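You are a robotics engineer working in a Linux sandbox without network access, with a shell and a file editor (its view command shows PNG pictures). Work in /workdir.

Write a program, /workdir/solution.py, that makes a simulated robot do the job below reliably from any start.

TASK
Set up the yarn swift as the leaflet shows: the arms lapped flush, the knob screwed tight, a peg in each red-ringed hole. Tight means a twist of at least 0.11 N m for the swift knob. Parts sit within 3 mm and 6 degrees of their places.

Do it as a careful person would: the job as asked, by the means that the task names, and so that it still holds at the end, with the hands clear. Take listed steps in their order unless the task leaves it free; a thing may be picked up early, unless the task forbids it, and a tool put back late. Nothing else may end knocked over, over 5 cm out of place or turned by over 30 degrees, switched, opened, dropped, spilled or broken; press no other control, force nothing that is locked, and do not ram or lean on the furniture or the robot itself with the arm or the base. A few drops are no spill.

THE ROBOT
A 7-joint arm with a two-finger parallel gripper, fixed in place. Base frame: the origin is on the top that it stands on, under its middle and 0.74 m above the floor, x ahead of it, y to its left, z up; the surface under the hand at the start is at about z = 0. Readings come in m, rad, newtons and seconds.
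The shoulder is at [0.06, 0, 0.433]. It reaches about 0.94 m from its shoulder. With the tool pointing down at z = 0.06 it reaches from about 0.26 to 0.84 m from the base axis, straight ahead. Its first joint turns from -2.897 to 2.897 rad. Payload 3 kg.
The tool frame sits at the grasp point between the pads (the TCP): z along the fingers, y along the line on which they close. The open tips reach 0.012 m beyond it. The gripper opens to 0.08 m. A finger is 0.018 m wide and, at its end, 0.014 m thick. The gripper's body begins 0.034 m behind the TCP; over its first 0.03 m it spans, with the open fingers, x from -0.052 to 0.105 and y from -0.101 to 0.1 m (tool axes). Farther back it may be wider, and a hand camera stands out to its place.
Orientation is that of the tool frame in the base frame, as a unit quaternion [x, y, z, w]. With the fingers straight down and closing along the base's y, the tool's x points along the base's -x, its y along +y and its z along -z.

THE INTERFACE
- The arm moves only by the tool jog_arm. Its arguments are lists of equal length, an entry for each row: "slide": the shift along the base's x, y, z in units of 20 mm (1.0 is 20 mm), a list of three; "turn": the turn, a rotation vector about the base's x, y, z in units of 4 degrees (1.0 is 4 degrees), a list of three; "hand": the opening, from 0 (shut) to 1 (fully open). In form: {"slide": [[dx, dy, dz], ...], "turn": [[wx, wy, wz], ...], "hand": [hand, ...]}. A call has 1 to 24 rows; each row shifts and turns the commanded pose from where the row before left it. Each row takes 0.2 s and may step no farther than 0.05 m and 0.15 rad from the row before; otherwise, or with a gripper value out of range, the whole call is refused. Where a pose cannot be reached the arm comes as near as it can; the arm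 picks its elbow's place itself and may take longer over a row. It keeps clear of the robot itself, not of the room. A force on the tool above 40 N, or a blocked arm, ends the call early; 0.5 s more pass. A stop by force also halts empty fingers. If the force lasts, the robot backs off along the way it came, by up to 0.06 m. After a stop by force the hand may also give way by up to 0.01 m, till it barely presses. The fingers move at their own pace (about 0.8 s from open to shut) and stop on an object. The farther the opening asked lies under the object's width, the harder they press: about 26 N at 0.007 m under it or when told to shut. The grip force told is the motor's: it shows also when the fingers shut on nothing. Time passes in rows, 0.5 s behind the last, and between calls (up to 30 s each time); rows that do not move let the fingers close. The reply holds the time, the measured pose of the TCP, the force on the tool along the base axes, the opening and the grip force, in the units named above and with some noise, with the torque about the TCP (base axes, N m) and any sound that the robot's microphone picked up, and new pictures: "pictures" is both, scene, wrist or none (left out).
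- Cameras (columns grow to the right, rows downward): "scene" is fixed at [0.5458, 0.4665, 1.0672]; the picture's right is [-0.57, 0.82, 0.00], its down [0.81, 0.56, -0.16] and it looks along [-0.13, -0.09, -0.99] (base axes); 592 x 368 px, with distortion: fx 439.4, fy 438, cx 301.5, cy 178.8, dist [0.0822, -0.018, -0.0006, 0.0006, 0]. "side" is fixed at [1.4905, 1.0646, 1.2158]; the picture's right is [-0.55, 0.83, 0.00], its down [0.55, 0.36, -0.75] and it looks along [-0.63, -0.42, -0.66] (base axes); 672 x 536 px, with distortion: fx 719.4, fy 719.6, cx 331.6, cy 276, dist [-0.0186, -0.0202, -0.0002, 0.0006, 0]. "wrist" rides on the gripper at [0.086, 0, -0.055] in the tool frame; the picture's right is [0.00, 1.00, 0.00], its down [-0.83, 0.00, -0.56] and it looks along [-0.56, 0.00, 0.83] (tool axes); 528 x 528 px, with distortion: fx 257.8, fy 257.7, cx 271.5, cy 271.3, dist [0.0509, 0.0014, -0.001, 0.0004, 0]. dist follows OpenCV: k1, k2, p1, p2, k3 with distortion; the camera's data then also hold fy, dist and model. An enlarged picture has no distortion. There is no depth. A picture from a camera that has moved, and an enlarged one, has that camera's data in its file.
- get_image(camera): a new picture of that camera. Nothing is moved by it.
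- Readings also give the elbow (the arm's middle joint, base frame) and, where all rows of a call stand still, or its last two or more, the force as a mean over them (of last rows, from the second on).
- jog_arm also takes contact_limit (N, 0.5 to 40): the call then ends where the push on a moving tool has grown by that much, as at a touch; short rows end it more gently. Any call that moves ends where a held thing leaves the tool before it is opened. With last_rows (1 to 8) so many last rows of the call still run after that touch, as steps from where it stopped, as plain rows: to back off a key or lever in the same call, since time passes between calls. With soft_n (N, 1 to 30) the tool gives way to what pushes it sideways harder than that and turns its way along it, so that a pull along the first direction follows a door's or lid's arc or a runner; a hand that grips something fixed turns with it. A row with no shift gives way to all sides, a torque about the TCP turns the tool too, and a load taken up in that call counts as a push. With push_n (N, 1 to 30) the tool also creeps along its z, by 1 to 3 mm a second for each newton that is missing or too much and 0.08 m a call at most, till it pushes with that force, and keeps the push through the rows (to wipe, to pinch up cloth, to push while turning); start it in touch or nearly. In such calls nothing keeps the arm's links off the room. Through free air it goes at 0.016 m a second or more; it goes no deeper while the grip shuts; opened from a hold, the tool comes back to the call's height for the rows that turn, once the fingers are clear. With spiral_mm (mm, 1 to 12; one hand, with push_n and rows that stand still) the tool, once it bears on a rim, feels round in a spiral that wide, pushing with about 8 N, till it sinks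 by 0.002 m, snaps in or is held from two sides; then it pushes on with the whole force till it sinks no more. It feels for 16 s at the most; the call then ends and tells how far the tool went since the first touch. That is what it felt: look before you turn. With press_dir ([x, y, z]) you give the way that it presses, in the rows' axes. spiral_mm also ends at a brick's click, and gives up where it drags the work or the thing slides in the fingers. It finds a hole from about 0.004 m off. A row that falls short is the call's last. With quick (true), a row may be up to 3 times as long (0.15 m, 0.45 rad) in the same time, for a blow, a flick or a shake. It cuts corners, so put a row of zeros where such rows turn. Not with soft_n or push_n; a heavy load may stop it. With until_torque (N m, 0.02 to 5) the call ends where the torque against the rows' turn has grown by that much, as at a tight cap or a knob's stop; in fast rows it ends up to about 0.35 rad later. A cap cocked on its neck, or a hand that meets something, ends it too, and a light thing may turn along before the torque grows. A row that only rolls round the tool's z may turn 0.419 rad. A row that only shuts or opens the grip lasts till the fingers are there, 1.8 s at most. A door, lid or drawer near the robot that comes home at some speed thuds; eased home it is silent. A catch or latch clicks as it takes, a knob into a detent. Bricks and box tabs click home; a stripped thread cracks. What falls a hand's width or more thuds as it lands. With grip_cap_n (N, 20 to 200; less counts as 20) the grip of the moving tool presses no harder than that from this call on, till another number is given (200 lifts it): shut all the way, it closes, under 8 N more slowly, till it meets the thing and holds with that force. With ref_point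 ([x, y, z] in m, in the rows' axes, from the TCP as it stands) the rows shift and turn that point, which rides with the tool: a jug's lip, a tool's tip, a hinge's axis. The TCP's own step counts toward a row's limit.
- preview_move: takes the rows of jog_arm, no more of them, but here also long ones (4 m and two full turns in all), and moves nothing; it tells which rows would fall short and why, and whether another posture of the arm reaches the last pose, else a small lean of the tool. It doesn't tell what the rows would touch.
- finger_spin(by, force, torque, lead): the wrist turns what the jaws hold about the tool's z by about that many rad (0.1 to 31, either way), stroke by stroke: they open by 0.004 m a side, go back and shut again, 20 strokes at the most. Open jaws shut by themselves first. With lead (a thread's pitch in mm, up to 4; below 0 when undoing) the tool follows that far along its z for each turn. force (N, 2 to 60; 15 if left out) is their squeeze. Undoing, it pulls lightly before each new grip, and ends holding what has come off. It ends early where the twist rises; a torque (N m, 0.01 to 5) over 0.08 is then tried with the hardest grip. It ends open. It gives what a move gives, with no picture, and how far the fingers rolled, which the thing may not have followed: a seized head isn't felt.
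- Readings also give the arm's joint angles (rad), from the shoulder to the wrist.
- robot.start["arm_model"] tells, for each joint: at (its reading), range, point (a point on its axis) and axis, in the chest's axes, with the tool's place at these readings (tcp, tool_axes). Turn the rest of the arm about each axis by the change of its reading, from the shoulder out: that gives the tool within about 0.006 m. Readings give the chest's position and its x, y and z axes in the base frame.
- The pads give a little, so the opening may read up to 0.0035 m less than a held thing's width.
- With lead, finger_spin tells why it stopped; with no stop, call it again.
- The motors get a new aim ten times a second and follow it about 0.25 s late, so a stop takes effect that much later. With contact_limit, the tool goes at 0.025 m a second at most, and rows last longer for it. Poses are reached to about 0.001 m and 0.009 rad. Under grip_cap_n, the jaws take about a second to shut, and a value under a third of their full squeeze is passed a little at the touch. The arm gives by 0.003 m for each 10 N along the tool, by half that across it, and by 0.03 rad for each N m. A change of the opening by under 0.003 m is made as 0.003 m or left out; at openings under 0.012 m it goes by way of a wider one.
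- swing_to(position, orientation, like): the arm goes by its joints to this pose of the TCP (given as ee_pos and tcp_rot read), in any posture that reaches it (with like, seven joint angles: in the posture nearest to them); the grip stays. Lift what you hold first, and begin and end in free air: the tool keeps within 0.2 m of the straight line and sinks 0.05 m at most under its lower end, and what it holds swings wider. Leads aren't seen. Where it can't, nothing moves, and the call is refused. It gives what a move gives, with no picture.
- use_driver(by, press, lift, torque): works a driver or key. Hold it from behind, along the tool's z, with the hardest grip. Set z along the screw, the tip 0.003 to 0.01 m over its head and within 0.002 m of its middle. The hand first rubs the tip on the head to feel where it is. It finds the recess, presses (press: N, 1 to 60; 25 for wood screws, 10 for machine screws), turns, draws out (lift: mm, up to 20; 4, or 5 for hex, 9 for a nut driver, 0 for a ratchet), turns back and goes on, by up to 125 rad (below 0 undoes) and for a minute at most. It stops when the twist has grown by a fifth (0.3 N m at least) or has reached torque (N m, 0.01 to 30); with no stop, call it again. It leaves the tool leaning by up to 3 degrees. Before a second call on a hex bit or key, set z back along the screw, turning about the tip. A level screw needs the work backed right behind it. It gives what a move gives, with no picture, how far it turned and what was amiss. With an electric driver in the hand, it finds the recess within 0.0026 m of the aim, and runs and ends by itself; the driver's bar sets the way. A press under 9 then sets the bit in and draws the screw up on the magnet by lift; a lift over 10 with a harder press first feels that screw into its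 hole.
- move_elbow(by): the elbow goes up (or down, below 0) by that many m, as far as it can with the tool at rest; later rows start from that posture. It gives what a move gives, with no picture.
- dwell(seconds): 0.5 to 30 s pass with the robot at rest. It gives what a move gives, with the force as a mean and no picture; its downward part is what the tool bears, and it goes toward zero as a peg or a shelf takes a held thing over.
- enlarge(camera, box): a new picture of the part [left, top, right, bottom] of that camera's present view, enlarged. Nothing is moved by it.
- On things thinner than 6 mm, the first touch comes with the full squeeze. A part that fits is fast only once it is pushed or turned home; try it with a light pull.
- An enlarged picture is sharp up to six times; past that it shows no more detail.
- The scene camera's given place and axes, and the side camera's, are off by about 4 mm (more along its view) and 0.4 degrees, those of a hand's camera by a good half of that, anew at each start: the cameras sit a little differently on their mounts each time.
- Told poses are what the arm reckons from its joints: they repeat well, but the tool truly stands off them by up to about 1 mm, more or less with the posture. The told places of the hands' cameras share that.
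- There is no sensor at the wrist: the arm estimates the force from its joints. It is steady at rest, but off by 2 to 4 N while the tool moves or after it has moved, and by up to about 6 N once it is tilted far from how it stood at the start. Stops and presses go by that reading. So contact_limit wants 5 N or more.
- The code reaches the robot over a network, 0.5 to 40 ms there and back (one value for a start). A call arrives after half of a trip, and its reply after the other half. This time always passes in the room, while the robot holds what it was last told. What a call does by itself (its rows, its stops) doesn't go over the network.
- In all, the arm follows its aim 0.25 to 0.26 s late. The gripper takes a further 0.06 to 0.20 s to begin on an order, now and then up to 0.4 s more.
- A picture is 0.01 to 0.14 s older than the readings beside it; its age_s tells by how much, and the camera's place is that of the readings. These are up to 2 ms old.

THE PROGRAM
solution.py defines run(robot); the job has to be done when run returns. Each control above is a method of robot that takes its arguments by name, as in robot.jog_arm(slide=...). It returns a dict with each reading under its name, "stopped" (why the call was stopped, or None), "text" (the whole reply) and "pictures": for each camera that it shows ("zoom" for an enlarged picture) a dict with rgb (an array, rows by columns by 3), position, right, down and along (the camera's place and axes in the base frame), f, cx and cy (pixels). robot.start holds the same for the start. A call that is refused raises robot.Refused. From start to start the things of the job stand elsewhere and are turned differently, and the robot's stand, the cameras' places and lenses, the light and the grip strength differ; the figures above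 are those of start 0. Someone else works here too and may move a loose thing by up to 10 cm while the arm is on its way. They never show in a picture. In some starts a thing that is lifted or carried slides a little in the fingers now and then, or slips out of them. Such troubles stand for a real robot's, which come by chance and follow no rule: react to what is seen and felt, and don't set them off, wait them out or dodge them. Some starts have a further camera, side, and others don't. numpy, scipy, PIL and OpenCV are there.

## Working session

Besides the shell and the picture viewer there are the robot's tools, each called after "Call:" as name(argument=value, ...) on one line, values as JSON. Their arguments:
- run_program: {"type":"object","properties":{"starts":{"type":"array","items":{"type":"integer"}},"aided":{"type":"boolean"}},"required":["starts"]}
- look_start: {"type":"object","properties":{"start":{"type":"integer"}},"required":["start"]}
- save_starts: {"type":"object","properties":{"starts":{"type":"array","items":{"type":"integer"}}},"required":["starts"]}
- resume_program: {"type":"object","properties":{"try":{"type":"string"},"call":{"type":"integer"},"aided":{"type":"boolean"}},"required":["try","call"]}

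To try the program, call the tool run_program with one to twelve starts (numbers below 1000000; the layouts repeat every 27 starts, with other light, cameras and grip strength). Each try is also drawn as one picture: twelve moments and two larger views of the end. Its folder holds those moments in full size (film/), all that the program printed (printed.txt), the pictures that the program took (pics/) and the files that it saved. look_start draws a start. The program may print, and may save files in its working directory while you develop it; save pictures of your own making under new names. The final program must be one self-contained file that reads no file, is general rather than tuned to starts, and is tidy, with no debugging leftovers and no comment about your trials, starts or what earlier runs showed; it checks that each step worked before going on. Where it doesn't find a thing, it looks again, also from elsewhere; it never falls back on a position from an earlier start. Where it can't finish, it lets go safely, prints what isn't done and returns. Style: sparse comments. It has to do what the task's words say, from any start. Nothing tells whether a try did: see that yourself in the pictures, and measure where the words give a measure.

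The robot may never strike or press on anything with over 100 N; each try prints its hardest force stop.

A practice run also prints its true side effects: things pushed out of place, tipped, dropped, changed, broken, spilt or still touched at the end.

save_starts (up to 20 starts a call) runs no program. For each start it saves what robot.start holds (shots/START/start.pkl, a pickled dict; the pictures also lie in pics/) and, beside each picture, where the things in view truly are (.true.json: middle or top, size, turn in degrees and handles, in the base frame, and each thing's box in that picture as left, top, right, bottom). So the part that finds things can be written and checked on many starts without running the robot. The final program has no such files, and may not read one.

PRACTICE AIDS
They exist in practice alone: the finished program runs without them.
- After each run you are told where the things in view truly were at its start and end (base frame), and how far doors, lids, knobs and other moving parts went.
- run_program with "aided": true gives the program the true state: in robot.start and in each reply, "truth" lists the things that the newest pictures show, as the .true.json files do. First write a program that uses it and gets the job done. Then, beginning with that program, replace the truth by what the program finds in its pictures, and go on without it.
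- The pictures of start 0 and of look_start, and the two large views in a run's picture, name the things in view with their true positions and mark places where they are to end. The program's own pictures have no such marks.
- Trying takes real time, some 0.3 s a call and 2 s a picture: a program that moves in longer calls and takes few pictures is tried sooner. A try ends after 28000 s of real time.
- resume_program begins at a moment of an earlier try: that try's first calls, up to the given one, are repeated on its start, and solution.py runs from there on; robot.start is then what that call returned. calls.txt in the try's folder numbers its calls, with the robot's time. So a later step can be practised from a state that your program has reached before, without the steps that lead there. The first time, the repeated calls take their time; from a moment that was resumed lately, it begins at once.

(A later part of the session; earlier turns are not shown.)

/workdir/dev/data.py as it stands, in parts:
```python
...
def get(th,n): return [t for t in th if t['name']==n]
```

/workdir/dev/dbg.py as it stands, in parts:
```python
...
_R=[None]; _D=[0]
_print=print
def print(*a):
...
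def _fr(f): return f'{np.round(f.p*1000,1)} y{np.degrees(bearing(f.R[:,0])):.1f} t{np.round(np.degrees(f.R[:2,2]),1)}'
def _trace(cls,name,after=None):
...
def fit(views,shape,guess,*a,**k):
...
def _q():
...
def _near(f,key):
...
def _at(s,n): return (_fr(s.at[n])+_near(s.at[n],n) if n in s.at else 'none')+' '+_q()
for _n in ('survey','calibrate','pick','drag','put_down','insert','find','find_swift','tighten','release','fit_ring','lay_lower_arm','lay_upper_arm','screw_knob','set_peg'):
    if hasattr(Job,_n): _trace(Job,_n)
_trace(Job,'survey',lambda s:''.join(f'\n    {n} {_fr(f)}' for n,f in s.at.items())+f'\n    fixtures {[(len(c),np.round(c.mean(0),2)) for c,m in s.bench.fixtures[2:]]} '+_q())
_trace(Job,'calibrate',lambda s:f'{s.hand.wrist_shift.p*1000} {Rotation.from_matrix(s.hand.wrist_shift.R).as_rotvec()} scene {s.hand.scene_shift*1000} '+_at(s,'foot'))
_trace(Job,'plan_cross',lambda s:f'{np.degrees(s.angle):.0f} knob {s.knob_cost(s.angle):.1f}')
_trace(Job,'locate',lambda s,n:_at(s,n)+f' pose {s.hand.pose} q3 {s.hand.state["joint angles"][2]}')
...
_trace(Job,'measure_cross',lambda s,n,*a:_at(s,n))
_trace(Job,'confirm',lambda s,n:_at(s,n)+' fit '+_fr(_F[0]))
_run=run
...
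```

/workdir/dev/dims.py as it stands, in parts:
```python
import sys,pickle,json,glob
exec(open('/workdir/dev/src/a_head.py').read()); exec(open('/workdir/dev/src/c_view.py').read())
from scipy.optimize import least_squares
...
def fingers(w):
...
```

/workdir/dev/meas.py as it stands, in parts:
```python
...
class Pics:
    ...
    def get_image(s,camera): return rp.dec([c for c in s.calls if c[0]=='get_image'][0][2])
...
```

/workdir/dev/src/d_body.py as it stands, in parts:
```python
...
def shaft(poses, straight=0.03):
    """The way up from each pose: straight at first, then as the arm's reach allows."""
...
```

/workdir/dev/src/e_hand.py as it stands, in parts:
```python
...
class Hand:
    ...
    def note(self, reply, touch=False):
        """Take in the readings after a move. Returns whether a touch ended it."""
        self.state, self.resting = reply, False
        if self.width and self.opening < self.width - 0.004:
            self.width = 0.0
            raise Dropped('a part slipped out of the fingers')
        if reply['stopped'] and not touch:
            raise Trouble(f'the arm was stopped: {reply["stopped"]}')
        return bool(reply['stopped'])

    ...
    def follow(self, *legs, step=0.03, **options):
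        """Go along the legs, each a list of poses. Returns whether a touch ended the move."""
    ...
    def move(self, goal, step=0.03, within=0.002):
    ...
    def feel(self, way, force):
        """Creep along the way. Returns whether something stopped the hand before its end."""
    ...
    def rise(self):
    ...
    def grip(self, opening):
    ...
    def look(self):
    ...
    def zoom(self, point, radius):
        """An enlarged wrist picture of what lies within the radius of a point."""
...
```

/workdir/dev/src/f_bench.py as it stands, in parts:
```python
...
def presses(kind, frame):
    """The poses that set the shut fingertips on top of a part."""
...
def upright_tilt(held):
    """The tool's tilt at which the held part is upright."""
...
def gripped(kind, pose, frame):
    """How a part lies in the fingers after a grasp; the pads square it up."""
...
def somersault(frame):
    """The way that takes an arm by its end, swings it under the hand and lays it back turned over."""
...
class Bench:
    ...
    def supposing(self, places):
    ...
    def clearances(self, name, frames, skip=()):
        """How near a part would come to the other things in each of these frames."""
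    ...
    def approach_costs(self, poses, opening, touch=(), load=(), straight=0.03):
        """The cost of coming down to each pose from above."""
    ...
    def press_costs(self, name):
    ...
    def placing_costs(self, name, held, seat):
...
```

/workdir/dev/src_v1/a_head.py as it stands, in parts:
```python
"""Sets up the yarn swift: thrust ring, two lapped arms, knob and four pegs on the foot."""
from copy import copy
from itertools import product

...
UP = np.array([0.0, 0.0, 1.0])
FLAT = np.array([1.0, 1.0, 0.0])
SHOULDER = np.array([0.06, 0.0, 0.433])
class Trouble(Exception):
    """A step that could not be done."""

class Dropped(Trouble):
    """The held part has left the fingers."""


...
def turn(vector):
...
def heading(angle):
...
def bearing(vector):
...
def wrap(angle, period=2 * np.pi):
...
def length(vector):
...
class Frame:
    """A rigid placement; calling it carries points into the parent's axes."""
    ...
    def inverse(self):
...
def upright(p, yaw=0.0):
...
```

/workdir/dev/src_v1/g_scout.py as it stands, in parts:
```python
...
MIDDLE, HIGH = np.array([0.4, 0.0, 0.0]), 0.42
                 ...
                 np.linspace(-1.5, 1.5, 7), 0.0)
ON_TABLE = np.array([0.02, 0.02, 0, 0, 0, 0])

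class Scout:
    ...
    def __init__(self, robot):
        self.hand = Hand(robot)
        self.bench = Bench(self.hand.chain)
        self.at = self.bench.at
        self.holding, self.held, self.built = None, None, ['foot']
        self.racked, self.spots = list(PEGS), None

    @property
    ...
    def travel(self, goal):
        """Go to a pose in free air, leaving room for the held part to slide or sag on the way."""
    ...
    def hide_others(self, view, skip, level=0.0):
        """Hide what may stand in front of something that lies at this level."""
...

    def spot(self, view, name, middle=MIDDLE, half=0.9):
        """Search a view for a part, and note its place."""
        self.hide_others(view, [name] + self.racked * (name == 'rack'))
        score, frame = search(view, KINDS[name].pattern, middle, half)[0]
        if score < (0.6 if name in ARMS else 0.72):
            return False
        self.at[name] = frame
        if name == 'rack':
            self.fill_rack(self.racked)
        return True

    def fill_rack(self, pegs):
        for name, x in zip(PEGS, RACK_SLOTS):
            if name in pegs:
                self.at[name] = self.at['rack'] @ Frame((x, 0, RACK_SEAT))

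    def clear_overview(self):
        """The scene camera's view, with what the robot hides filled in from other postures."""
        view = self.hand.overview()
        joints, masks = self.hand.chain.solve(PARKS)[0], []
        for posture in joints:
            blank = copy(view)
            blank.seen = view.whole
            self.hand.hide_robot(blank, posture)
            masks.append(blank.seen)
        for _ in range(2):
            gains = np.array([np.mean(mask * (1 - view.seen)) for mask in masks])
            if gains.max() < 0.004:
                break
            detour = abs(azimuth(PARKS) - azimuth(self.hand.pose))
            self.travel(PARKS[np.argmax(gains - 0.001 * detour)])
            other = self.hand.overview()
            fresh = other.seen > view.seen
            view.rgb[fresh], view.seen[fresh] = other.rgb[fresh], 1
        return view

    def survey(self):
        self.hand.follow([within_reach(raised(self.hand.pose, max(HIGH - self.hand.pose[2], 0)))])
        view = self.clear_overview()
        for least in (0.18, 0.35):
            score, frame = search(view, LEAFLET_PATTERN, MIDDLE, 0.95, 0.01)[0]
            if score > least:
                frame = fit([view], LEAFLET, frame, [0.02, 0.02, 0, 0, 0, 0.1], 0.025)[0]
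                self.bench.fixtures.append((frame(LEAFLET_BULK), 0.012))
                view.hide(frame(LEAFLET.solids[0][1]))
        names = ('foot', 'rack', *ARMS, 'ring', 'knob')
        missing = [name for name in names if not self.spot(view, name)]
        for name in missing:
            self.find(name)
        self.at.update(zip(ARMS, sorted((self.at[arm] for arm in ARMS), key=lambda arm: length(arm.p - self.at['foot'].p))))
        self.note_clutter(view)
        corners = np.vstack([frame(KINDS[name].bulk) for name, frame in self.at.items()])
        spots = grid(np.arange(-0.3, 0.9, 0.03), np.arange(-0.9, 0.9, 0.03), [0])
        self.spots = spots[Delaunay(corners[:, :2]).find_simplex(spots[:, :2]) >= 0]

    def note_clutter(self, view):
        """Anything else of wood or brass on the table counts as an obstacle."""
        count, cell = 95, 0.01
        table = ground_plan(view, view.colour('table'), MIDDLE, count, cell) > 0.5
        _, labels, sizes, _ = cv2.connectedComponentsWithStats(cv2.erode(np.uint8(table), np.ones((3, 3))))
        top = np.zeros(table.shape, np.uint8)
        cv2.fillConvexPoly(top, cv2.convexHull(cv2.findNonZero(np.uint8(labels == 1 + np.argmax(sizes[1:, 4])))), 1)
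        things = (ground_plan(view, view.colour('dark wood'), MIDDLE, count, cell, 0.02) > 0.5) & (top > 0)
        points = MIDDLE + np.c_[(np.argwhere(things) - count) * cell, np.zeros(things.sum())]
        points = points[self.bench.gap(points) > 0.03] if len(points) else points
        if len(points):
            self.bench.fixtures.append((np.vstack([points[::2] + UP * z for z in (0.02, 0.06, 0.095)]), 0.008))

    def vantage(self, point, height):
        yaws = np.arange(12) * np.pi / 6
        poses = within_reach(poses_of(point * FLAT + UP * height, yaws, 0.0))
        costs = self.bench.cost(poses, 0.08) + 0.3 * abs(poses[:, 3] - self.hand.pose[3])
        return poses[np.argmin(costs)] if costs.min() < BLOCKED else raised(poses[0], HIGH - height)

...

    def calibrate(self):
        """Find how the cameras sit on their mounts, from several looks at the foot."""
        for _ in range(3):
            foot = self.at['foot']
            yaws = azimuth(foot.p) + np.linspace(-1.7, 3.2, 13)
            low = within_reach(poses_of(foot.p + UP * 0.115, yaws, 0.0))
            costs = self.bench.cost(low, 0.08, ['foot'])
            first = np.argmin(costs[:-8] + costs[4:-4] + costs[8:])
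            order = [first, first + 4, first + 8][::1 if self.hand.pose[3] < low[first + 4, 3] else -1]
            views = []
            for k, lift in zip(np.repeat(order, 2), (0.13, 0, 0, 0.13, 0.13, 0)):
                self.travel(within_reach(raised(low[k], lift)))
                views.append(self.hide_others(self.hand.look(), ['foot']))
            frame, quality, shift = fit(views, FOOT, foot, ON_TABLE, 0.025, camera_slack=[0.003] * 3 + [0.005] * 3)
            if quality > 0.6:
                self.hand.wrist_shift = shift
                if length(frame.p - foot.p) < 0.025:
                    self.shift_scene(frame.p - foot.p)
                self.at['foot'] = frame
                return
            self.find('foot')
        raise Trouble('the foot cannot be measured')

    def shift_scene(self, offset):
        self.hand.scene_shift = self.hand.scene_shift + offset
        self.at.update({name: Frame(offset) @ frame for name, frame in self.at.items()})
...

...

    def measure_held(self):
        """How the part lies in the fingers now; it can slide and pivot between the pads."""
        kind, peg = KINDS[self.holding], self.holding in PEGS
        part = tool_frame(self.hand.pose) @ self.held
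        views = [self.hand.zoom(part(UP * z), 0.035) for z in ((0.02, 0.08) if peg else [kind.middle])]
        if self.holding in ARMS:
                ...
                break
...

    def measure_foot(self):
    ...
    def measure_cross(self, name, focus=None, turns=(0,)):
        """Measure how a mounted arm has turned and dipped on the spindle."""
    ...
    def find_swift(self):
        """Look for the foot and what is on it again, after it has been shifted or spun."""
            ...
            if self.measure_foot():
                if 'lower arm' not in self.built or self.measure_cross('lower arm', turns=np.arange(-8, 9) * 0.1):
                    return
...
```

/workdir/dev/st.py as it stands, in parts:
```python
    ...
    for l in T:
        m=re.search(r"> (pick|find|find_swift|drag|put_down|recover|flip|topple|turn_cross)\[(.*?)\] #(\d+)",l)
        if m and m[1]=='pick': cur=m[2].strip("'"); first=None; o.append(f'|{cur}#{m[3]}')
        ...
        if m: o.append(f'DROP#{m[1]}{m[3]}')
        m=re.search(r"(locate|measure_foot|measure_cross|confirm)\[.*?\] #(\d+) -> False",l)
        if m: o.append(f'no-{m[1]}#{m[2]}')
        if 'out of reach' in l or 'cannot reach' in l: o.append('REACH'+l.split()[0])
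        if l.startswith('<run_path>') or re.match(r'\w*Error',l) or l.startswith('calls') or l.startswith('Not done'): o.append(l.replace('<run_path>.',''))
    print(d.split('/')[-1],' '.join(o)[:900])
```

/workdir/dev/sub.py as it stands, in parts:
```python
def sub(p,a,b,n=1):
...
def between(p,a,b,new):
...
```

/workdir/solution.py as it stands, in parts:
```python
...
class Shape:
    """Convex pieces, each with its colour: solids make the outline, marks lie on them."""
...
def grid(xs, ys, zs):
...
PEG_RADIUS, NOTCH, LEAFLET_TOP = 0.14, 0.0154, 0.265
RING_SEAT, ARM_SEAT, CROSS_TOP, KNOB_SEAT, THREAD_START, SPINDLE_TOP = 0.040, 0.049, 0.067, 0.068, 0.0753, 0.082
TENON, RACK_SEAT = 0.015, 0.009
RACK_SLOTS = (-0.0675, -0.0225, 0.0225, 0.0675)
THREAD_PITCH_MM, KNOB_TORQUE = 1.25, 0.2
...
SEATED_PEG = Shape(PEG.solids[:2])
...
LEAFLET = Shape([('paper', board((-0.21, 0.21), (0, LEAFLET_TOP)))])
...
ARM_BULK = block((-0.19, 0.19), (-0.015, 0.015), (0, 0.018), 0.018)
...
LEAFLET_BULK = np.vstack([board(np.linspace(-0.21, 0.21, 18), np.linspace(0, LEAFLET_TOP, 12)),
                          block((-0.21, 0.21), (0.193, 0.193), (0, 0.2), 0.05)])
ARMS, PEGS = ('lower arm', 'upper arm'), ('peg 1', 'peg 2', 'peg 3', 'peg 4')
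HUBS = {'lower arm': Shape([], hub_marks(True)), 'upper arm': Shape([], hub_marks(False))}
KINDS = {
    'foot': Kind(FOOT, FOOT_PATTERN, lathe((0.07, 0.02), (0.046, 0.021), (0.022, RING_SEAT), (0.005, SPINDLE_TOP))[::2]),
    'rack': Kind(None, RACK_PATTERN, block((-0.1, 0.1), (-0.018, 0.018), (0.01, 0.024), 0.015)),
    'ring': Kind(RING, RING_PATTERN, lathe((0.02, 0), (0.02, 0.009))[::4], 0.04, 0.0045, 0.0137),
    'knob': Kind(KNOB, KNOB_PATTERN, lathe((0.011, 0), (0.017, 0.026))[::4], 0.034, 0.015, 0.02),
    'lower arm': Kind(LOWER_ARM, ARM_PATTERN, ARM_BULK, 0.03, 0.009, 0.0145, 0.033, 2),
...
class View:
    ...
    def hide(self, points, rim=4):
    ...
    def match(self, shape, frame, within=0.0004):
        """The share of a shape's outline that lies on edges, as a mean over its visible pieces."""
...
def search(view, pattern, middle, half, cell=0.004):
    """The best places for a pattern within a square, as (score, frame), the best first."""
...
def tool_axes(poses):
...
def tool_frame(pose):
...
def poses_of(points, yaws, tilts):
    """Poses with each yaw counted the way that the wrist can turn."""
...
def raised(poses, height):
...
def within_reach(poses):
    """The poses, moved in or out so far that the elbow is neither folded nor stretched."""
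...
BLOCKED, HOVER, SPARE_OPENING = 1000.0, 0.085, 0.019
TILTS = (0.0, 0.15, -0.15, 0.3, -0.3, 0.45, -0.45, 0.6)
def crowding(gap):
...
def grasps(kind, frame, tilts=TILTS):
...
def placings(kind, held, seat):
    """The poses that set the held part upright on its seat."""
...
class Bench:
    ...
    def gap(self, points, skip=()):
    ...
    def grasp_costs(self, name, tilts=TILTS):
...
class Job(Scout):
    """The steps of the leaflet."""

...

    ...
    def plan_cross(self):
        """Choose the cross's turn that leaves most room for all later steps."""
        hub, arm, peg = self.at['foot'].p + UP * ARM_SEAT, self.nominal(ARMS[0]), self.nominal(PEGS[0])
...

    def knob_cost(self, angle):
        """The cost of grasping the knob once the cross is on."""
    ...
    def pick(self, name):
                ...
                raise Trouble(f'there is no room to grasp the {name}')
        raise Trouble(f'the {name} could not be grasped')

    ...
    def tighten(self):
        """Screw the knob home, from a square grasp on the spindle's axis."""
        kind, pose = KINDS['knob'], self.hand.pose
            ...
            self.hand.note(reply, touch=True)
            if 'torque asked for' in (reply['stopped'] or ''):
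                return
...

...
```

```bash
cd /workdir/dev; cat > p.py <<'E'
from sub import *
sub('a_head.py','''class Dropped(Trouble):
    """The held part has left the fingers."""''','''class Mishap(Trouble):
    """A knock, a drop or a move that fell short; the step can be tried again."""''')
sub('a_head.py','from copy import copy\n','from contextlib import suppress\nfrom copy import copy\n')
sub('e_hand.py',"raise Dropped(","raise Mishap(")
sub('e_hand.py',"raise Trouble(","raise Mishap(",3)
g='g_scout.py'
sub(g,"ON_TABLE = np.array([0.02, 0.02, 0, 0, 0, 0])","ON_TABLE = np.array([0.02, 0.02, 0, 0, 0, 0.2])")
sub(g,"        self.racked, self.spots = list(PEGS), None\n","        self.racked, self.leaflets, self.room, self.arms_told_apart = list(PEGS), [], None, False\n")
between(g,'    def spot(self','    def fill_rack','''    def sightings(self, view, name, patterns, least, middle=MIDDLE, half=0.9):
        """The places in a view that look like a part, the likeliest first."""
        self.hide_others(view, [name] + self.racked * (name == 'rack') + ['foot', 'rack'] * (name in ('ring', 'knob', *PEGS)))
        for leaflet in self.leaflets:
            view.hide(leaflet)
        found = sorted((place for pattern in patterns for place in search(view, pattern, middle, half)), key=lambda place: -place[0])
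        return [frame for score, frame in found if score > least]

    def put(self, name, frame):
        self.at[name] = frame
        if name == 'rack':
            self.at.update({peg: frame @ Frame((x, 0, RACK_SEAT)) for peg, x in zip(PEGS, RACK_SLOTS) if peg in self.racked})

''')
between(g,'    def fill_rack','    def clear_overview','')
between(g,"                view.hide(frame(LEAFLET.solids[0][1]))","    def note_clutter",'''                self.leaflets.append(frame(LEAFLET_BULK))
                view.hide(frame(LEAFLET.solids[0][1]))
        names = ('foot', 'rack', *ARMS, 'ring', 'knob')
        for name in names:
            for frame in self.sightings(view, name, KINDS[name].patterns[:1], 0.6 if name in ARMS else 0.72)[:1]:
                self.put(name, frame)
        for name in names:
            if name not in self.at:
                self.find(name)
        self.at.update(zip(ARMS, sorted((self.at[arm] for arm in ARMS), key=lambda arm: length(arm.p - self.at['foot'].p))))
        self.note_clutter(view)
        self.room = Delaunay(np.vstack([frame(KINDS[name].bulk) for name, frame in self.at.items()])[:, :2])

''')
between(g,"    def vantage(self","    def calibrate",'''    def vantage(self, point, height, swing=0.0):
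        """A pose above a point, turned from the present one by about `swing` either way."""
        poses = within_reach(poses_of(point * FLAT + UP * height, AROUND[::3], 0.0))
        costs = self.bench.cost(poses, 0.08, load=self.load) + (0.3 + swing) * abs(abs(poses[:, 3] - self.hand.pose[3]) - swing)
        return poses[np.argmin(costs)] if costs.min() < BLOCKED or height > HIGH else self.vantage(point, height + 0.07, swing)

    def lookouts(self, last):
        """Views from more and more places, each with the square that is worth searching in it."""
        if last:
            self.travel(self.vantage(last.p, 0.3))
            yield self.hand.look(), last.p, 0.25
        yield self.clear_overview(), MIDDLE, 0.9
        for radius, angle in [(0.45, a) for a in np.linspace(-1.5, 1.5, 6)] + [(0.7, a) for a in np.linspace(1.4, -1.4, 7)]:
            point = SHOULDER * FLAT + radius * heading(angle)
            self.travel(self.vantage(point, HIGH))
            yield self.hand.look(), point, 0.4

    def find(self, name):
        """Look for a part that is not where it was thought to be, and tell how it lies."""
        kind, last = KINDS[name], self.at.get(name)
        known = [frame.p for frame in self.at.values()]
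        self.at.pop(name, None)
        rests = [turn([0, pitch, 0]) for pitch in kind.pitches] + [turn([roll, 0, 0]) for roll in (-np.pi / 2, np.pi / 2) if kind.offset]
        yaws = AROUND[:18:6] if name == 'knob' else [0]
        for view, middle, half in self.lookouts(last):
            places = self.sightings(view, name, kind.patterns, 0.5, middle, half)
            for place in [place for place in places if not known or length(known - place.p).min() < 0.4][:2]:
                if not kind.width:
                    return self.put(name, place)
                guesses = [kind.lay(place.p + UP * level, turn(UP * yaw) @ place.R @ rest)
                           for level, yaw, rest in product((0, 0.021), yaws, rests)]
                if self.identify(name, guesses):
                    return None
        raise Trouble(f'the {name} is nowhere to be seen')

    def identify(self, name, guesses):
        """Tell from two sides which guess of a part's frame is right. Returns whether any is."""
        def score(frame):
            return np.mean([view.match(kind.shape, frame, 0.0006) for view in views])

        kind, views = KINDS[name], []
        centre = guesses[0](kind.centre)
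        for swing in (0.0, 2.0):
            self.travel(self.vantage(centre, centre[2] + 0.15, swing))
            views.append(self.hide_others(self.hand.zoom(centre, kind.radius + 0.035), [name], max(centre[2], 0.024)))
        frame = max((fit(views, kind.shape, guess, ON_TABLE, 0.015)[0] for guess in guesses), key=score)
        leaning = fit(views, kind.shape, frame, [0.01, 0.01, 0.01, 0.15, 0.15, 0.15], 0.01)[0]
        frame = leaning if score(leaning) > score(frame) + 0.1 else frame
        if score(frame) > 0.5:
            self.at[name] = frame
        return score(frame) > 0.5

    def look_again(self, name):
        if name in self.racked:
            self.racked.remove(name)
            if self.identify(name, [self.at[name]]):
                return
        self.find(name)

    def inspect(self, name):
        self.travel(self.vantage(self.at[name](KINDS[name].centre), 0.17))
        if not self.locate(name):
            self.look_again(name)

''')
sub(g,"""                if length(frame.p - foot.p) < 0.025:
                    self.shift_scene(frame.p - foot.p)
""","")
sub(g,"Find how the cameras sit on their mounts,","Find how the hand camera sits on its mount,")
between(g,"    def shift_scene","    def measure_held",'''    def measure_rack(self):
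        for _ in range(3):
            self.travel(self.vantage(self.at['rack'].p, 0.21))
            if self.locate_rack(self.at['rack'].p, 0.11):
                return
            self.find('rack')
        raise Trouble('the rack cannot be measured')

    def take_bearings(self):
        """Survey the table; the foot and the rack, measured from near by, then correct the rest."""
        self.survey()
        rough = dict(self.at)
        self.calibrate()
        self.measure_rack()
        offsets = [self.at[name].p - rough[name].p for name in ('foot', 'rack')]
        offset = np.mean([offset for offset in offsets if length(offset) < 0.02] or [np.zeros(3)], axis=0)
        self.hand.scene_shift = offset
        self.at.update({name: Frame(offset) @ self.at[name] for name in ('ring', 'knob', *ARMS)})
        self.bench.fixtures[2:] = [(cloud + offset, margin) for cloud, margin in self.bench.fixtures[2:]]

    def locate(self, name):
        """Measure a loose part from just above it. Returns whether it is there."""
        kind, guess = KINDS[name], self.at[name]
        if name in self.racked:
            return self.locate_rack(guess.p, 0.075)
        if name in ARMS and abs(guess.R[2, 2]) > 0.7:
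            return self.locate_arm(name)
        view = self.hide_others(self.hand.zoom(guess(kind.centre), kind.radius + 0.025), [name], guess(kind.bulk)[:, 2].min())
        frame, quality, _ = fit([view], kind.shape, guess, ON_TABLE, 0.015)
        if quality > 0.55:
            self.at[name] = frame
        return quality > 0.55

    def locate_arm(self, name):
        """Measure an arm and see which way its notch faces; the first one seen tells the two apart."""
        shape, hub, rough = KINDS[name].shape, HUBS[name], self.at[name]
        level = rough(ARM_BULK)[:, 2].min()
        wide = self.hide_others(self.hand.look(), [name], level)
        rough = fit([wide], shape, rough, [0.01, 0.02, 0, 0, 0, 0.1], 0.015, rough.R)[0]
        close = self.hide_others(self.hand.zoom(rough(KINDS[name].centre) + UP * 0.005, 0.03), [name], rough.p[2] + 0.009 * rough.R[2, 2])
        for guess in (rough, rough @ OVERTURNED):
            starts = [guess @ Frame((along, 0, 0)) for along in np.linspace(-0.015, 0.015, 21)]
            starts.sort(key=lambda start: -close.match(hub, start, 0.001))
            frame = max((fit([wide, close], shape, start, [0.005, 0.002, 0, 0, 0, 0.02], 0.002, guess.R)[0] for start in starts[:2]),
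                        key=lambda frame: close.match(hub, frame))
            if close.match(hub, frame) > 0.6:
                self.at[name] = frame
                if frame.R[2, 2] < 0 and not self.arms_told_apart:
                    self.at.update(zip(ARMS, (self.at[ARMS[1]], frame @ OVERTURNED)))
                self.arms_told_apart = True
                return True
        return False

    def locate_rack(self, point, radius):
        shape = Shape([(colour, points + [x, 0, RACK_SEAT]) for peg, x in zip(PEGS, RACK_SLOTS) if peg in self.racked
                       for colour, points in SEATED_PEG.solids])
        view = self.hide_others(self.hand.zoom(point * FLAT + UP * 0.07, radius), ['rack', *self.racked], 0.03)
        rack, quality, _ = max((fit([view], shape, self.at['rack'] @ Frame(shift), [0.01, 0.01, 0, 0, 0, 0.05], 0.008)
                                for shift in grid([0, -0.008, 0.008], [0, -0.008, 0.008], [0])), key=lambda result: result[1])
        if quality > 0.5:
            self.put('rack', rack)
        return quality > 0.5

''')
sub(g,"else [kind.middle])]","else kind.middle[2:])]")
E
python3 p.py
cat > src/h_job.py <<'E'


# ---------------------------------------------------------------- handling

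REGRASP, DRAG = 200.0, 600.0
SEATS = {'ring': RING_SEAT, 'lower arm': ARM_SEAT, 'upper arm': ARM_SEAT, 'knob': THREAD_START}
HOLES = tuple(product(ARMS, (-PEG_RADIUS, PEG_RADIUS)))


class Handler(Scout):
    """Gets each part into the fingers in a way that lets it be set on its seat."""

    def __init__(self, robot):
        super().__init__(robot)
        self.angle, self.hole = 0.0, HOLES[0]

    def on_spindle(self, height, yaw=0.0):
        return upright(self.at['foot'].p + UP * height, yaw)

    def crossed(self, angle):
        """The bench as it will be with both arms on."""
        return self.bench.supposing({arm: self.on_spindle(ARM_SEAT, angle + k * np.pi / 2) for k, arm in enumerate(ARMS)})

    def seat(self, name, at):
        if name in PEGS:
            arm, x = self.hole
            return upright(at[arm]((x, 0, 0.018)) * FLAT + UP * (CROSS_TOP - TENON), bearing(at[arm].R[:, 0]))
        return self.on_spindle(SEATS[name], bearing(at[ARMS[0]].R[:, 1]) if name == ARMS[1] else self.angle)

    def plan(self, bench, name):
        """The cost and the number of the best grasp, counting the placing that follows from it."""
        kind, frame = KINDS[name], bench.at[name]
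        poses, sequels = grasps(kind, frame), {}
        costs = bench.grasp_costs(name) + 0.2 * abs(poses[:, 3] - self.hand.pose[3])
        for k in np.flatnonzero(costs < min(costs.min() + REGRASP, BLOCKED)):
            held = gripped(kind, poses[k], frame)
            tilt = round(upright_tilt(held), 1)
            if tilt not in sequels:
                sequels[tilt] = min(bench.placing_costs(name, held, self.seat(name, bench.at)).min(),
                                    REGRASP + 100 * abs(tilt) * (name not in ARMS))
            costs[k] += sequels[tilt]
        return costs.min(), np.argmin(costs)

    def pick(self, name):
        for _ in range(10):
            cost, choice = self.plan(self.bench, name)
            if cost >= REGRASP:
                self.inspect(name)
                self.turn_cross(name)
                cost, choice = self.plan(self.bench, name)
            if cost >= BLOCKED:
                self.drag(name)
            elif self.grasp(name, choice):
                return
        raise Trouble(f'the {name} could not be grasped')

    def approach(self, name, aims, choice, opening):
        """Come down over a part, measuring it twice on the way, toward the chosen one of its aims.

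        Returns that pose, or None where the part turns out to lie otherwise than planned for.
        """
        kind, low = KINDS[name], 3 if name in PEGS else 2
        pose = aims(kind, self.at[name])[choice]
        self.hand.asked = opening
        self.travel(shaft(pose)[-1])
        for high in (True, False):
            seen = self.locate(name)
            aim = aims(kind, self.at[name])[choice]
            if (not seen or length((aim - pose) * [1, 1, 1, 0.1, 0]) > 0.012
                    or self.bench.approach_costs(aim[None], opening, [name])[0] >= BLOCKED):
                break
            pose = aim
            if not high:
                self.hand.move(shaft(pose)[low], within=0.001)
                return pose
            if self.hand.feel(shaft(pose)[low:][::-1], 12):
                break
        if not high or self.hand.pose[2] < shaft(pose)[-2, 2]:
            self.hand.follow(shaft(pose)[low + 1:])
        if not seen:
            self.look_again(name)
        return None

    def grasp(self, name, choice):
        """Returns whether the part is now held."""
        pose = self.approach(name, grasps, choice, KINDS[name].opening)
        if pose is not None and not self.take(name, pose):
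            self.look_again(name)
        return self.holding is not None

    def take(self, name, pose):
        """From just above the pose: go down, shut the fingers and lift. Returns whether they hold the part."""
        kind = KINDS[name]
        if not self.hand.feel([pose], 10):
            self.hand.grip(0.0)
            if abs(self.hand.opening - kind.width + 0.001) < 0.0025:
                self.hand.width, self.holding = self.hand.opening, name
                self.held = gripped(kind, self.hand.pose, self.at.pop(name))
                self.racked = [peg for peg in self.racked if peg != name]
            else:
                self.hand.grip(kind.opening)
        self.hand.rise()
        return self.holding is not None

    def release(self, frame):
        name, self.holding = self.holding, None
        self.at[name] = frame
        self.hand.grip(KINDS[name].opening)
        self.hand.rise()

    def drag(self, name):
        """Draw a part to where it can be grasped, with the shut fingers pressed on it; an arm on edge topples."""
        kind, frame = KINDS[name], self.at[name]
        costs = self.bench.press_costs(name)
        choices = np.argsort(costs)[:30]
        poses, best = presses(kind, frame)[choices], (BLOCKED, None, None)
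        for span, angle in product((0.035, 0.07, 0.11), AROUND[::3]):
            pull = span * heading(angle)
            if self.bench.clearances(name, [Frame(pull * share) @ frame for share in (0.3, 0.6, 1)]).min() > 0.002:
                after, shift = self.bench.supposing({name: Frame(pull) @ frame}), np.r_[pull, 0, 0]
                totals = (costs[choices] + self.bench.cost(poses + shift / 2, 0.0, [name])
                          + after.approach_costs(poses + shift, 0.0, [name])) / 3
                totals += min(after.grasp_costs(name, TILTS[::3]).min(), REGRASP) + 40 * span
                totals += 500 * cKDTree(self.spots()).query((frame(kind.centre) + pull) * FLAT)[0]
                totals += 20 * (name in ARMS) * heading(angle) @ frame.R[:, 2]
                best = min(best, (totals.min(), choices[np.argmin(totals)], pull), key=lambda plan: plan[0])
        if best[0] >= BLOCKED / 3:
            raise Trouble(f'there is no room to get at the {name}')
        _, choice, pull = best
        pose = self.approach(name, presses, choice, 0.03)
        if pose is not None:
            self.hand.grip(0.0)
            if self.hand.feel([raised(pose, -0.012)], 5):
                pressed = raised(self.hand.pose, -0.0012)
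                self.hand.follow([pressed], [pressed + np.r_[pull, 0, 0]], step=0.005)
                self.at[name] = Frame(pull) @ self.at[name]
            self.hand.rise()
            self.find(name)

    def turn_cross(self, name):
        """Spin the cross by one of its arms, where that makes room for taking or setting a part."""
        def spun(angle):
            change = upright(hub, angle) @ Frame(-hub)
            return self.bench.supposing({part: change @ self.at[part] for part in parts})

        def effort(bench):
            return min(self.plan(bench, name)[0], DRAG + bench.press_costs(name).min())

        def carried(angle):
            return np.c_[upright(hub, angle)(handles[:, :3] - hub), handles[:, 3] + angle, handles[:, 4]]

        hub, parts = self.at['foot'].p, [part for part in self.built if part in ARMS + PEGS]
        if not parts:
            return
        handles = np.vstack([fan(self.at[arm]((x, 0, 0.0145)), bearing(self.at[arm].R[:, 0]) + AROUND[::18], TILTS[:5])
                             for arm in parts if arm in ARMS for x in (-0.07, 0.07)])
        costs, best = self.bench.approach_costs(handles, 0.036, ARMS), (effort(self.bench) - 100, 0, None)
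        for sense in (1, -1):
            totals = costs.copy()
            for angle in sense * AROUND[1:19]:
                bench = spun(angle)
                totals += bench.cost(carried(angle), 0.036, ARMS) / 5
                if min(bench.clearances(arm, [bench.at[arm]], self.built)[0] for arm in parts if arm in ARMS) < 0.008:
                    break
                if totals.min() < 100 and totals.min() + 10 * abs(angle) < best[0] - 30:
                    best = min(best, (effort(bench) + totals.min() + 10 * abs(angle), angle, np.argmin(totals)), key=lambda plan: plan[0])
        _, angle, choice = best
        if angle:
            self.hand.asked = 0.036
            self.travel(shaft(handles[choice])[-1])
            if not self.hand.feel(shaft(handles[choice])[::-1], 10):
                self.hand.feel([carried(step)[choice] for step in np.linspace(0, angle, 18)], 15)
                self.at.update(spun(self.hand.pose[3] - handles[choice, 3]).at)
            self.hand.rise()
            self.find_swift()

    def spots(self):
        """Points of the table among which the parts were laid out."""
        points = grid(np.arange(-0.3, 0.9, 0.025), np.arange(-0.9, 0.9, 0.025), [0])
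        return points[self.room.find_simplex(points[:, :2]) >= 0]

    def put_down(self):
        """Lay the held part on a free spot, as nearly upright as can be and ready for its next grasp."""
        name, kind = self.holding, KINDS[self.holding]
        wanted = wrap(upright_tilt(self.held) - kind.pitches)
        tilts = np.clip(wanted, -0.5, 0.85)
        rest = np.argmin(np.maximum(abs(wanted - tilts), 0.4))
        overturned = name in ARMS and rest > 0
        bench = self.crossed(self.angle) if name == 'knob' and ARMS[1] not in self.built else self.bench
        spots = self.spots()
        spots = spots[np.argsort(abs(length((spots - SHOULDER) * FLAT) - 0.55) + length(spots - self.hand.pose[:3]) / 2)]
        places = list(product(spots[bench.gap(spots) > 0.04], AROUND[::1 if name in ARMS else 4]))

        def frames(tilt):
            return [kind.lay(spot, tool_axes([0, 0, 0, yaw, tilt]) @ self.held.R) for spot, yaw in places]

        lying = frames(wanted[rest])
        inside = [self.room.find_simplex(frame(kind.box * [0.9, 0, 1])[:, :2]).min() >= 0 for frame in lying]
        places = [place for place, good in zip(places, inside & (bench.clearances(name, lying) > 0.015)) if good][:400]
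        if not places:
            raise Trouble(f'there is no room to put the {name} down')
        lying = frames(wanted[rest])
        poses = poses_of([(frame @ self.held.inverse()).p for frame in frames(tilts[rest])],
                         np.array([yaw for _, yaw in places]), tilts[rest])
        costs = bench.approach_costs(poses, kind.opening, load=self.load) + 5 * length(poses[:, :3] - self.hand.pose[:3])
        if overturned:
            costs += np.minimum(*(self.somersault_costs(lying, end) for end in (Frame(), upright((0, 0, 0), np.pi))))
        else:
            options = [grasps(kind, frame, [0.85 if kind.pitches[rest] else 0.0]) for frame in lying]
            costs += bench.approach_costs(np.array([option[np.argmax(tool_axes(option)[..., 0] @ -frame.R[:, 2])]
                                                    for option, frame in zip(options, lying)]), kind.opening)
        choice = np.argmin(costs)
        if costs[choice] >= BLOCKED:
            raise Trouble(f'there is no room to put the {name} down')
        self.travel(shaft(poses[choice])[-1])
        self.hand.feel([*shaft(poses[choice])[::-1], raised(poses[choice], -0.01)], 6)
        self.release(lying[choice])
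        if kind.pitches[rest] or tilts[rest] != wanted[rest]:
            self.find(name)
        if overturned:
            self.overturn(name)

    def somersault_costs(self, frames, end):
        ways = np.array([somersault(frame @ end) for frame in frames])
        swing = np.vstack([(frame @ end)(grid(np.linspace(-0.42, 0.2, 12), [0], [0])) * FLAT + UP * 0.18 for frame in frames])
        return (self.bench.cost(ways.reshape(-1, 5), 0.05, ARMS).reshape(len(frames), -1).max(1)
                + crowding(self.bench.gap(swing) - 0.04).reshape(len(frames), -1).max(1))

    def overturn(self, name):
        """Turn an arm that lies with its notch the wrong way end over end."""
        self.inspect(name)
        frame = self.at[name]
        cost, end = min(((self.somersault_costs([frame], end)[0], end) for end in (Frame(), upright((0, 0, 0), np.pi))),
                        key=lambda plan: plan[0])
        if frame.R[2, 2] > -0.9 or cost >= BLOCKED:
            return
        way = somersault(frame @ end)
        self.hand.asked = KINDS[name].opening
        self.travel(shaft(way[0])[-1])
        self.hand.move(shaft(way[0])[2], within=0.001)
        if self.take(name, way[0]):
            self.hand.follow(way[1:3], way[3:4], step=0.02)
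            self.hand.feel(way[4:], 20)
            self.release(frame @ OVERTURNED)
            self.inspect(name)


# ---------------------------------------------------------------- the job

class Job(Handler):
    """The steps of the leaflet."""

    def plan_cross(self):
        """Choose the cross's turn that leaves most room for all later steps."""
        def placing(bench, name, seat):
            kind, frame = KINDS[name], Frame(MIDDLE)
            return min(bench.placing_costs(name, gripped(kind, grasps(kind, frame, [0.0])[0], frame), seat).min(), 60)

        plans = []
        for angle in np.arange(12) * np.pi / 24:
            bench = self.crossed(angle)
            total = min(bench.grasp_costs('knob', TILTS[::3]).min(), 15)
            for arm in ARMS:
                total += 3 * placing(bench, arm, bench.at[arm]) + crowding(bench.clearances(arm, [bench.at[arm]], ['foot', 'ring', *ARMS])[0] / 3)
            total += sum(placing(bench, PEGS[0], bench.at[arm] @ Frame((x, 0, 0.003))) for arm, x in HOLES)
            plans.append((total, angle))
        self.angle = min(plans)[1]

    def clear_knob(self):
        """Move the knob away where the cross would shut it in."""
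        if not self.holding:
            if self.crossed(self.angle).grasp_costs('knob').min() < self.bench.grasp_costs('knob').min() + 15:
                return True
            self.pick('knob')
        self.put_down()
        return True

    def measure_seat(self, name):
        if name in PEGS:
            arm, x = self.hole
            return self.measure_cross(arm, (x, 0, 0.018))
        return self.measure_foot() and (name != ARMS[1] or self.measure_cross(ARMS[0]))

    def insert(self):
        """Lower the held part onto its seat, aiming by the wrist camera.

        Returns False where the way that it is held leaves no room for that.
        """
        name, kind = self.holding, KINDS[self.holding]
        depth = TENON + 0.004 if name in PEGS else SPINDLE_TOP - SEATS[name]
        lift = 0.02 if name in ARMS else 0.0
        for _ in range(8):
            seat = self.seat(name, self.at)
            poses, costs = placings(kind, self.held, seat), self.bench.placing_costs(name, self.held, seat)
            if name in PEGS:
                costs += 3 * abs(np.sin(poses[:, 3] - bearing(seat.R[:, 0])))
            choice = np.argmin(costs + 0.2 * abs(poses[:, 3] - self.hand.pose[3]))
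            if costs[choice] >= BLOCKED:
                return False
            self.travel(within_reach(raised(poses[choice], depth + 0.014 + lift)))
            self.measure_held()
            if lift or abs(upright_tilt(self.held) - poses[choice, 4]) > 0.1:
                lift = 0.0
                continue
            if not self.measure_seat(name):
                self.find_swift()
                if name == ARMS[0]:
                    self.plan_cross()
                continue
            pose = placings(kind, self.held, self.seat(name, self.at))[choice]
            if length((pose - poses[choice]) * [1, 1, 1, 0.1, 0.1]) > 0.012:
                continue
            self.hand.move(raised(pose, depth + 0.004), step=0.01, within=0.0004)
            for force in (6, 8):
                self.hand.feel([raised(pose, -0.004)], force)
                if self.hand.pose[2] - pose[2] < 0.0035:
                    return True
            self.hand.follow([raised(pose, depth + 0.014)], step=0.01)
        return False

    def bring(self, name):
        """Fetch a part and lower it onto its seat. Returns whether it is there, still held."""
        if not self.holding:
            self.pick(name)
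        if self.insert():
            return True
        self.put_down()
        return False

    def leave(self, seat):
        """Let go of the held part. Returns whether it is then seen to sit on its seat."""
        def seated(frame):
            return length(frame.p - seat.p) < (0.005 if peg else 0.003) and frame.R[2, 2] > np.cos(0.1)

        name, peg = self.holding, self.holding in PEGS
        self.release(seat)
        views = [self.hand.zoom(seat.p + UP * (0.05 if peg else 0.01), 0.06)] + [self.hand.look() for _ in range(name in ARMS)]
        for view in views:
            self.hide_others(view, [name], seat.p[2] + (0.025 if peg else 0.004))
        frame, quality, _ = fit(views, SEATED_PEG if peg else KINDS[name].shape, seat, [0.0007, 0.0007, 0.005, 0.03, 0.03, 0.03], 0.006)
        if quality < 0.5 or not seated(frame):
            if not self.identify(name, [seat, Frame(UP * 0.009) @ seat]):
                self.find(name)
            if not seated(self.at[name]):
                return False
        self.built.append(name)
        return True

    def mount(self, *names):
        """Seat the one of these parts that is easiest to take."""
        name = self.holding or min(names, key=lambda name: self.bench.grasp_costs(name, TILTS[::3]).min())
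        return self.bring(name) and self.leave(self.seat(name, self.at))

    def tighten(self):
        """Screw the knob home, from a square grasp on the spindle's axis."""
        kind, pose = KINDS['knob'], self.hand.pose
        square = np.r_[grasps(kind, self.on_spindle(THREAD_START), [0.0])[0, :3], pose[3], 0]
        self.hand.width, self.holding = 0.0, None
        if length((pose - square) * [1, 1, 0.5, 0, 0.06]) > 0.002:
            self.hand.grip(kind.opening)
            self.hand.move(square, step=0.008, within=0.0005)
        for _ in range(4):
            reply = self.hand.robot.finger_spin(by=25, force=15, torque=KNOB_TORQUE, lead=THREAD_PITCH_MM)
            self.hand.note(reply, touch=True)
            if 'torque asked for' in (reply['stopped'] or ''):
                self.holding = 'knob'
                if self.leave(self.on_spindle(KNOB_SEAT)):
                    return
                break
        raise Trouble('the knob does not come down tight')

    def persist(self, step, *names):
        """Repeat a step until it has worked; after a mishap, first see where things are now."""
        for _ in range(7):
            try:
                if step(*names):
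                    return
            except Mishap as mishap:
                print(f'Trying again: {mishap}')
                self.hand.rise()
                if self.holding and not self.hand.width:
                    name, self.holding = self.holding, None
                    self.at[name] = upright((tool_frame(self.hand.pose) @ self.held)(KINDS[name].centre) * FLAT)
                    self.hand.grip(KINDS[name].opening)
                    self.find(name)
                self.find_swift()
        raise Trouble('a step failed again and again')

    def work(self):
        self.take_bearings()
        self.persist(self.mount, 'ring')
        self.plan_cross()
        self.persist(self.clear_knob)
        for arm in ARMS:
            self.persist(self.mount, arm)
        self.persist(self.bring, 'knob')
        self.tighten()
        for self.hole in HOLES:
            self.persist(self.mount, *(peg for peg in PEGS if peg not in self.built))

    def stand_down(self):
        """Let go of anything still held, and take the hand away."""
        with suppress(Trouble, self.hand.robot.Refused):
            if self.holding and self.hand.width:
                self.put_down()
        with suppress(Trouble, self.hand.robot.Refused):
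            self.holding = None
            self.hand.grip(max(self.hand.asked, min(self.hand.opening + 0.019, 0.08)))
            self.hand.rise()
            self.travel(self.vantage(self.hand.pose[:3], 0.35))


def run(robot):
    job = Job(robot)
    try:
        job.work()
    except (Trouble, robot.Refused) as trouble:
        missing = [name for name in (*SEATS, *PEGS) if name not in job.built]
        print(f'Not done: {trouble}. Not fitted: {", ".join(missing)}.')
    job.stand_down()
E
cat > p.py <<'E'
s=open('dbg.py').read()
a=s.index("for _n in ('survey'"); b=s.index("_trace(Job,'survey',lambda")
s=s[:a]+"""for _n in ('survey','calibrate','pick','drag','put_down','insert','find','find_swift','tighten','release','turn_cross','overturn','inspect','look_again','clear_knob','mount','stand_down'): _trace(Job,_n)
"""+s[b:]
s=s.replace("""f'{np.degrees(s.angle):.0f} knob {s.knob_cost(s.angle):.1f}'""","f'{np.degrees(s.angle):.0f}'")
s=s.replace("""_trace(Job,'confirm',lambda s,n:_at(s,n)+' fit '+_fr(_F[0]))""","""_trace(Job,'leave',lambda s,n:_q()+' fit '+_fr(_F[0]))
_trace(Job,'identify',lambda s,n,g:(_fr(s.at[n])+f' up {s.at[n].R[:,2]}'+_near(s.at[n],n) if n in s.at else 'none')+f' q{max(_Q)}'+_q()[:0])
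_trace(Job,'take_bearings',lambda s:f'scene {s.hand.scene_shift*1000} rack '+_at(s,'rack'))
_plan=Job.plan
def _pl(s,b,n):
    t=_time.process_time(); r=_plan(s,b,n)
    if b is s.bench: print(' '*_D[0]+f'plan {n} {r[0]:.1f} {grasps(KINDS[n],b.at[n])[r[1]]} cpu {_time.process_time()-t:.1f}')
    return r
Job.plan=_pl
_work=Job.work
def _wk(s):
    try: _work(s)
    except Exception as e:
        print(_tb.format_exc()[-600:]); _print(repr(e)[:200])
        for c in ('wrist','scene'): _R[0].get_image(camera=c)
        raise
Job.work=_wk""")
s=s.replace(" scene {s.hand.scene_shift*1000} '+_at(s,'foot')"," '+_at(s,'foot')")
open('dbg.py','w').write(s)
s=open('st.py').read()
s=s.replace("recover|flip|topple|turn_cross","look_again|overturn|inspect").replace("measure_cross|confirm","measure_cross|leave|identify").replace("l.startswith('Not done')","l.startswith('Not done') or l.startswith('Trying')")
open('st.py','w').write(s)
E
python3 p.py; python3 build.py dbg.py; python3 -m pyflakes ../solution.py 2>&1 | head; cat t1.py
```

```text
1628 lines
python3.13: No module named pyflakes
import build,time,sys; globals().update(build.load())
from data import *
np.set_printoptions(precision=3,suppress=True,linewidth=170)
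def told(d): return Frame(d['position'],Rotation.from_matrix(np.array([d['right'],d['down'],d['along']]).T).as_matrix())
ims=[]
for i,s,th in starts(range(int(sys.argv[1]),int(sys.argv[2]))):
    d=s['pictures']['scene']; v=View(d,told(d),table_tone(chroma(d['rgb']).reshape(-1,3))); ch=Chain(s)
    ball=Rotation.random(80,0).apply(UP)
    for a,b,r in ch.limbs(np.array([s['joint angles']])): v.hide(np.vstack([a+ball*(r+.015),b+ball*(r+.015)]))
    tool=Frame(s['ee_pos'],Rotation.from_quat(s['tcp_rot']).as_matrix())
    for b in HAND_BOXES+finger_boxes(.08): v.hide(tool(block(*b.T)))
    v.hide(block((-0.19, 0.15), (-0.13, 0.21), (0.07, 0.1)))
    t0=time.time(); mid=np.array([.4,0,0]); out=[]
    L=search(v,LEAFLET_PATTERN,mid,.95,.01); out.append('leaf '+' '.join(f'{a:.2f}' for a,_ in L))
    im=np.uint8(v.rgb[:,:,::-1]*(0.6+.4*v.seen[...,None])).copy()
    def poly(P,c): cv2.polylines(im,[np.int32(v.project(v.hull(P)))],True,c)
    f,q,_=fit([v],LEAFLET,L[0][1],[.02,.02,0,0,0,.1],.025); poly(f(board([-.21,.21],[0,.265])),(0,255,0)); T=get(th,'leaflet')
    out.append(f'q{q:.2f}'+''.join(f" {f.inverse()(t['centre'])[:2]} {wrap(np.degrees(bearing(f.R[:,0]))-t['yaw'],180):.1f}" for t in T[:1]))
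    v.hide(f(board([-.21,.21],[0,.265])),2); L=[(0,f)]+search(v,LEAFLET_PATTERN,mid,.95,.01); out.append(f'{L[1][0]:.2f}')
    if L[1][0]>0.25 : poly(L[1][1](board([-.21,.21],[0,.265])),(255,255,0))
    v.hide(L[0][1](board([-.21,.21],[0,.265])),0)
    for n,p,sh,tn in (('foot',FOOT_PATTERN,FOOT,'swift foot'),('ring',RING_PATTERN,RING,'thrust ring'),('knob',KNOB_PATTERN,KNOB,'swift knob'),('arm',ARM_PATTERN,LOWER_ARM,'swift arm'),('rack',RACK_PATTERN,None,'yarn peg')):
        L=search(v,p,mid,.9); T=[np.array(t['centre'])*FLAT for t in get(th,tn)]
        if n=='rack' and T: T=[np.mean(np.unique(np.round(T,2),axis=0),0)]
        out.append(n+' '+' '.join(f'{a:.2f}'+(f'({min(length(f.p-t) for t in T)*1000:.0f})' if T else '') for a,f in L[:3 if n=='arm' else 2]))
        for a,f in L[:2 if n=='arm' else 1]: poly(f(np.vstack([p for _,p in sh.solids]) if sh else grid(RACK_SLOTS,[0],[.024,.105])),(255,0,255))
    print(i,f'{time.time()-t0:.1f}s',' | '.join(out)); cv2.putText(im,str(i),(5,25),0,.8,(0,255,255),2); ims.append(im)
while len(ims)%3: ims.append(ims[0]*0)
cv2.imwrite('/workdir/view/s.png',np.vstack([np.hstack(ims[k:k+3]) for k in range(0,len(ims),3)]))
```

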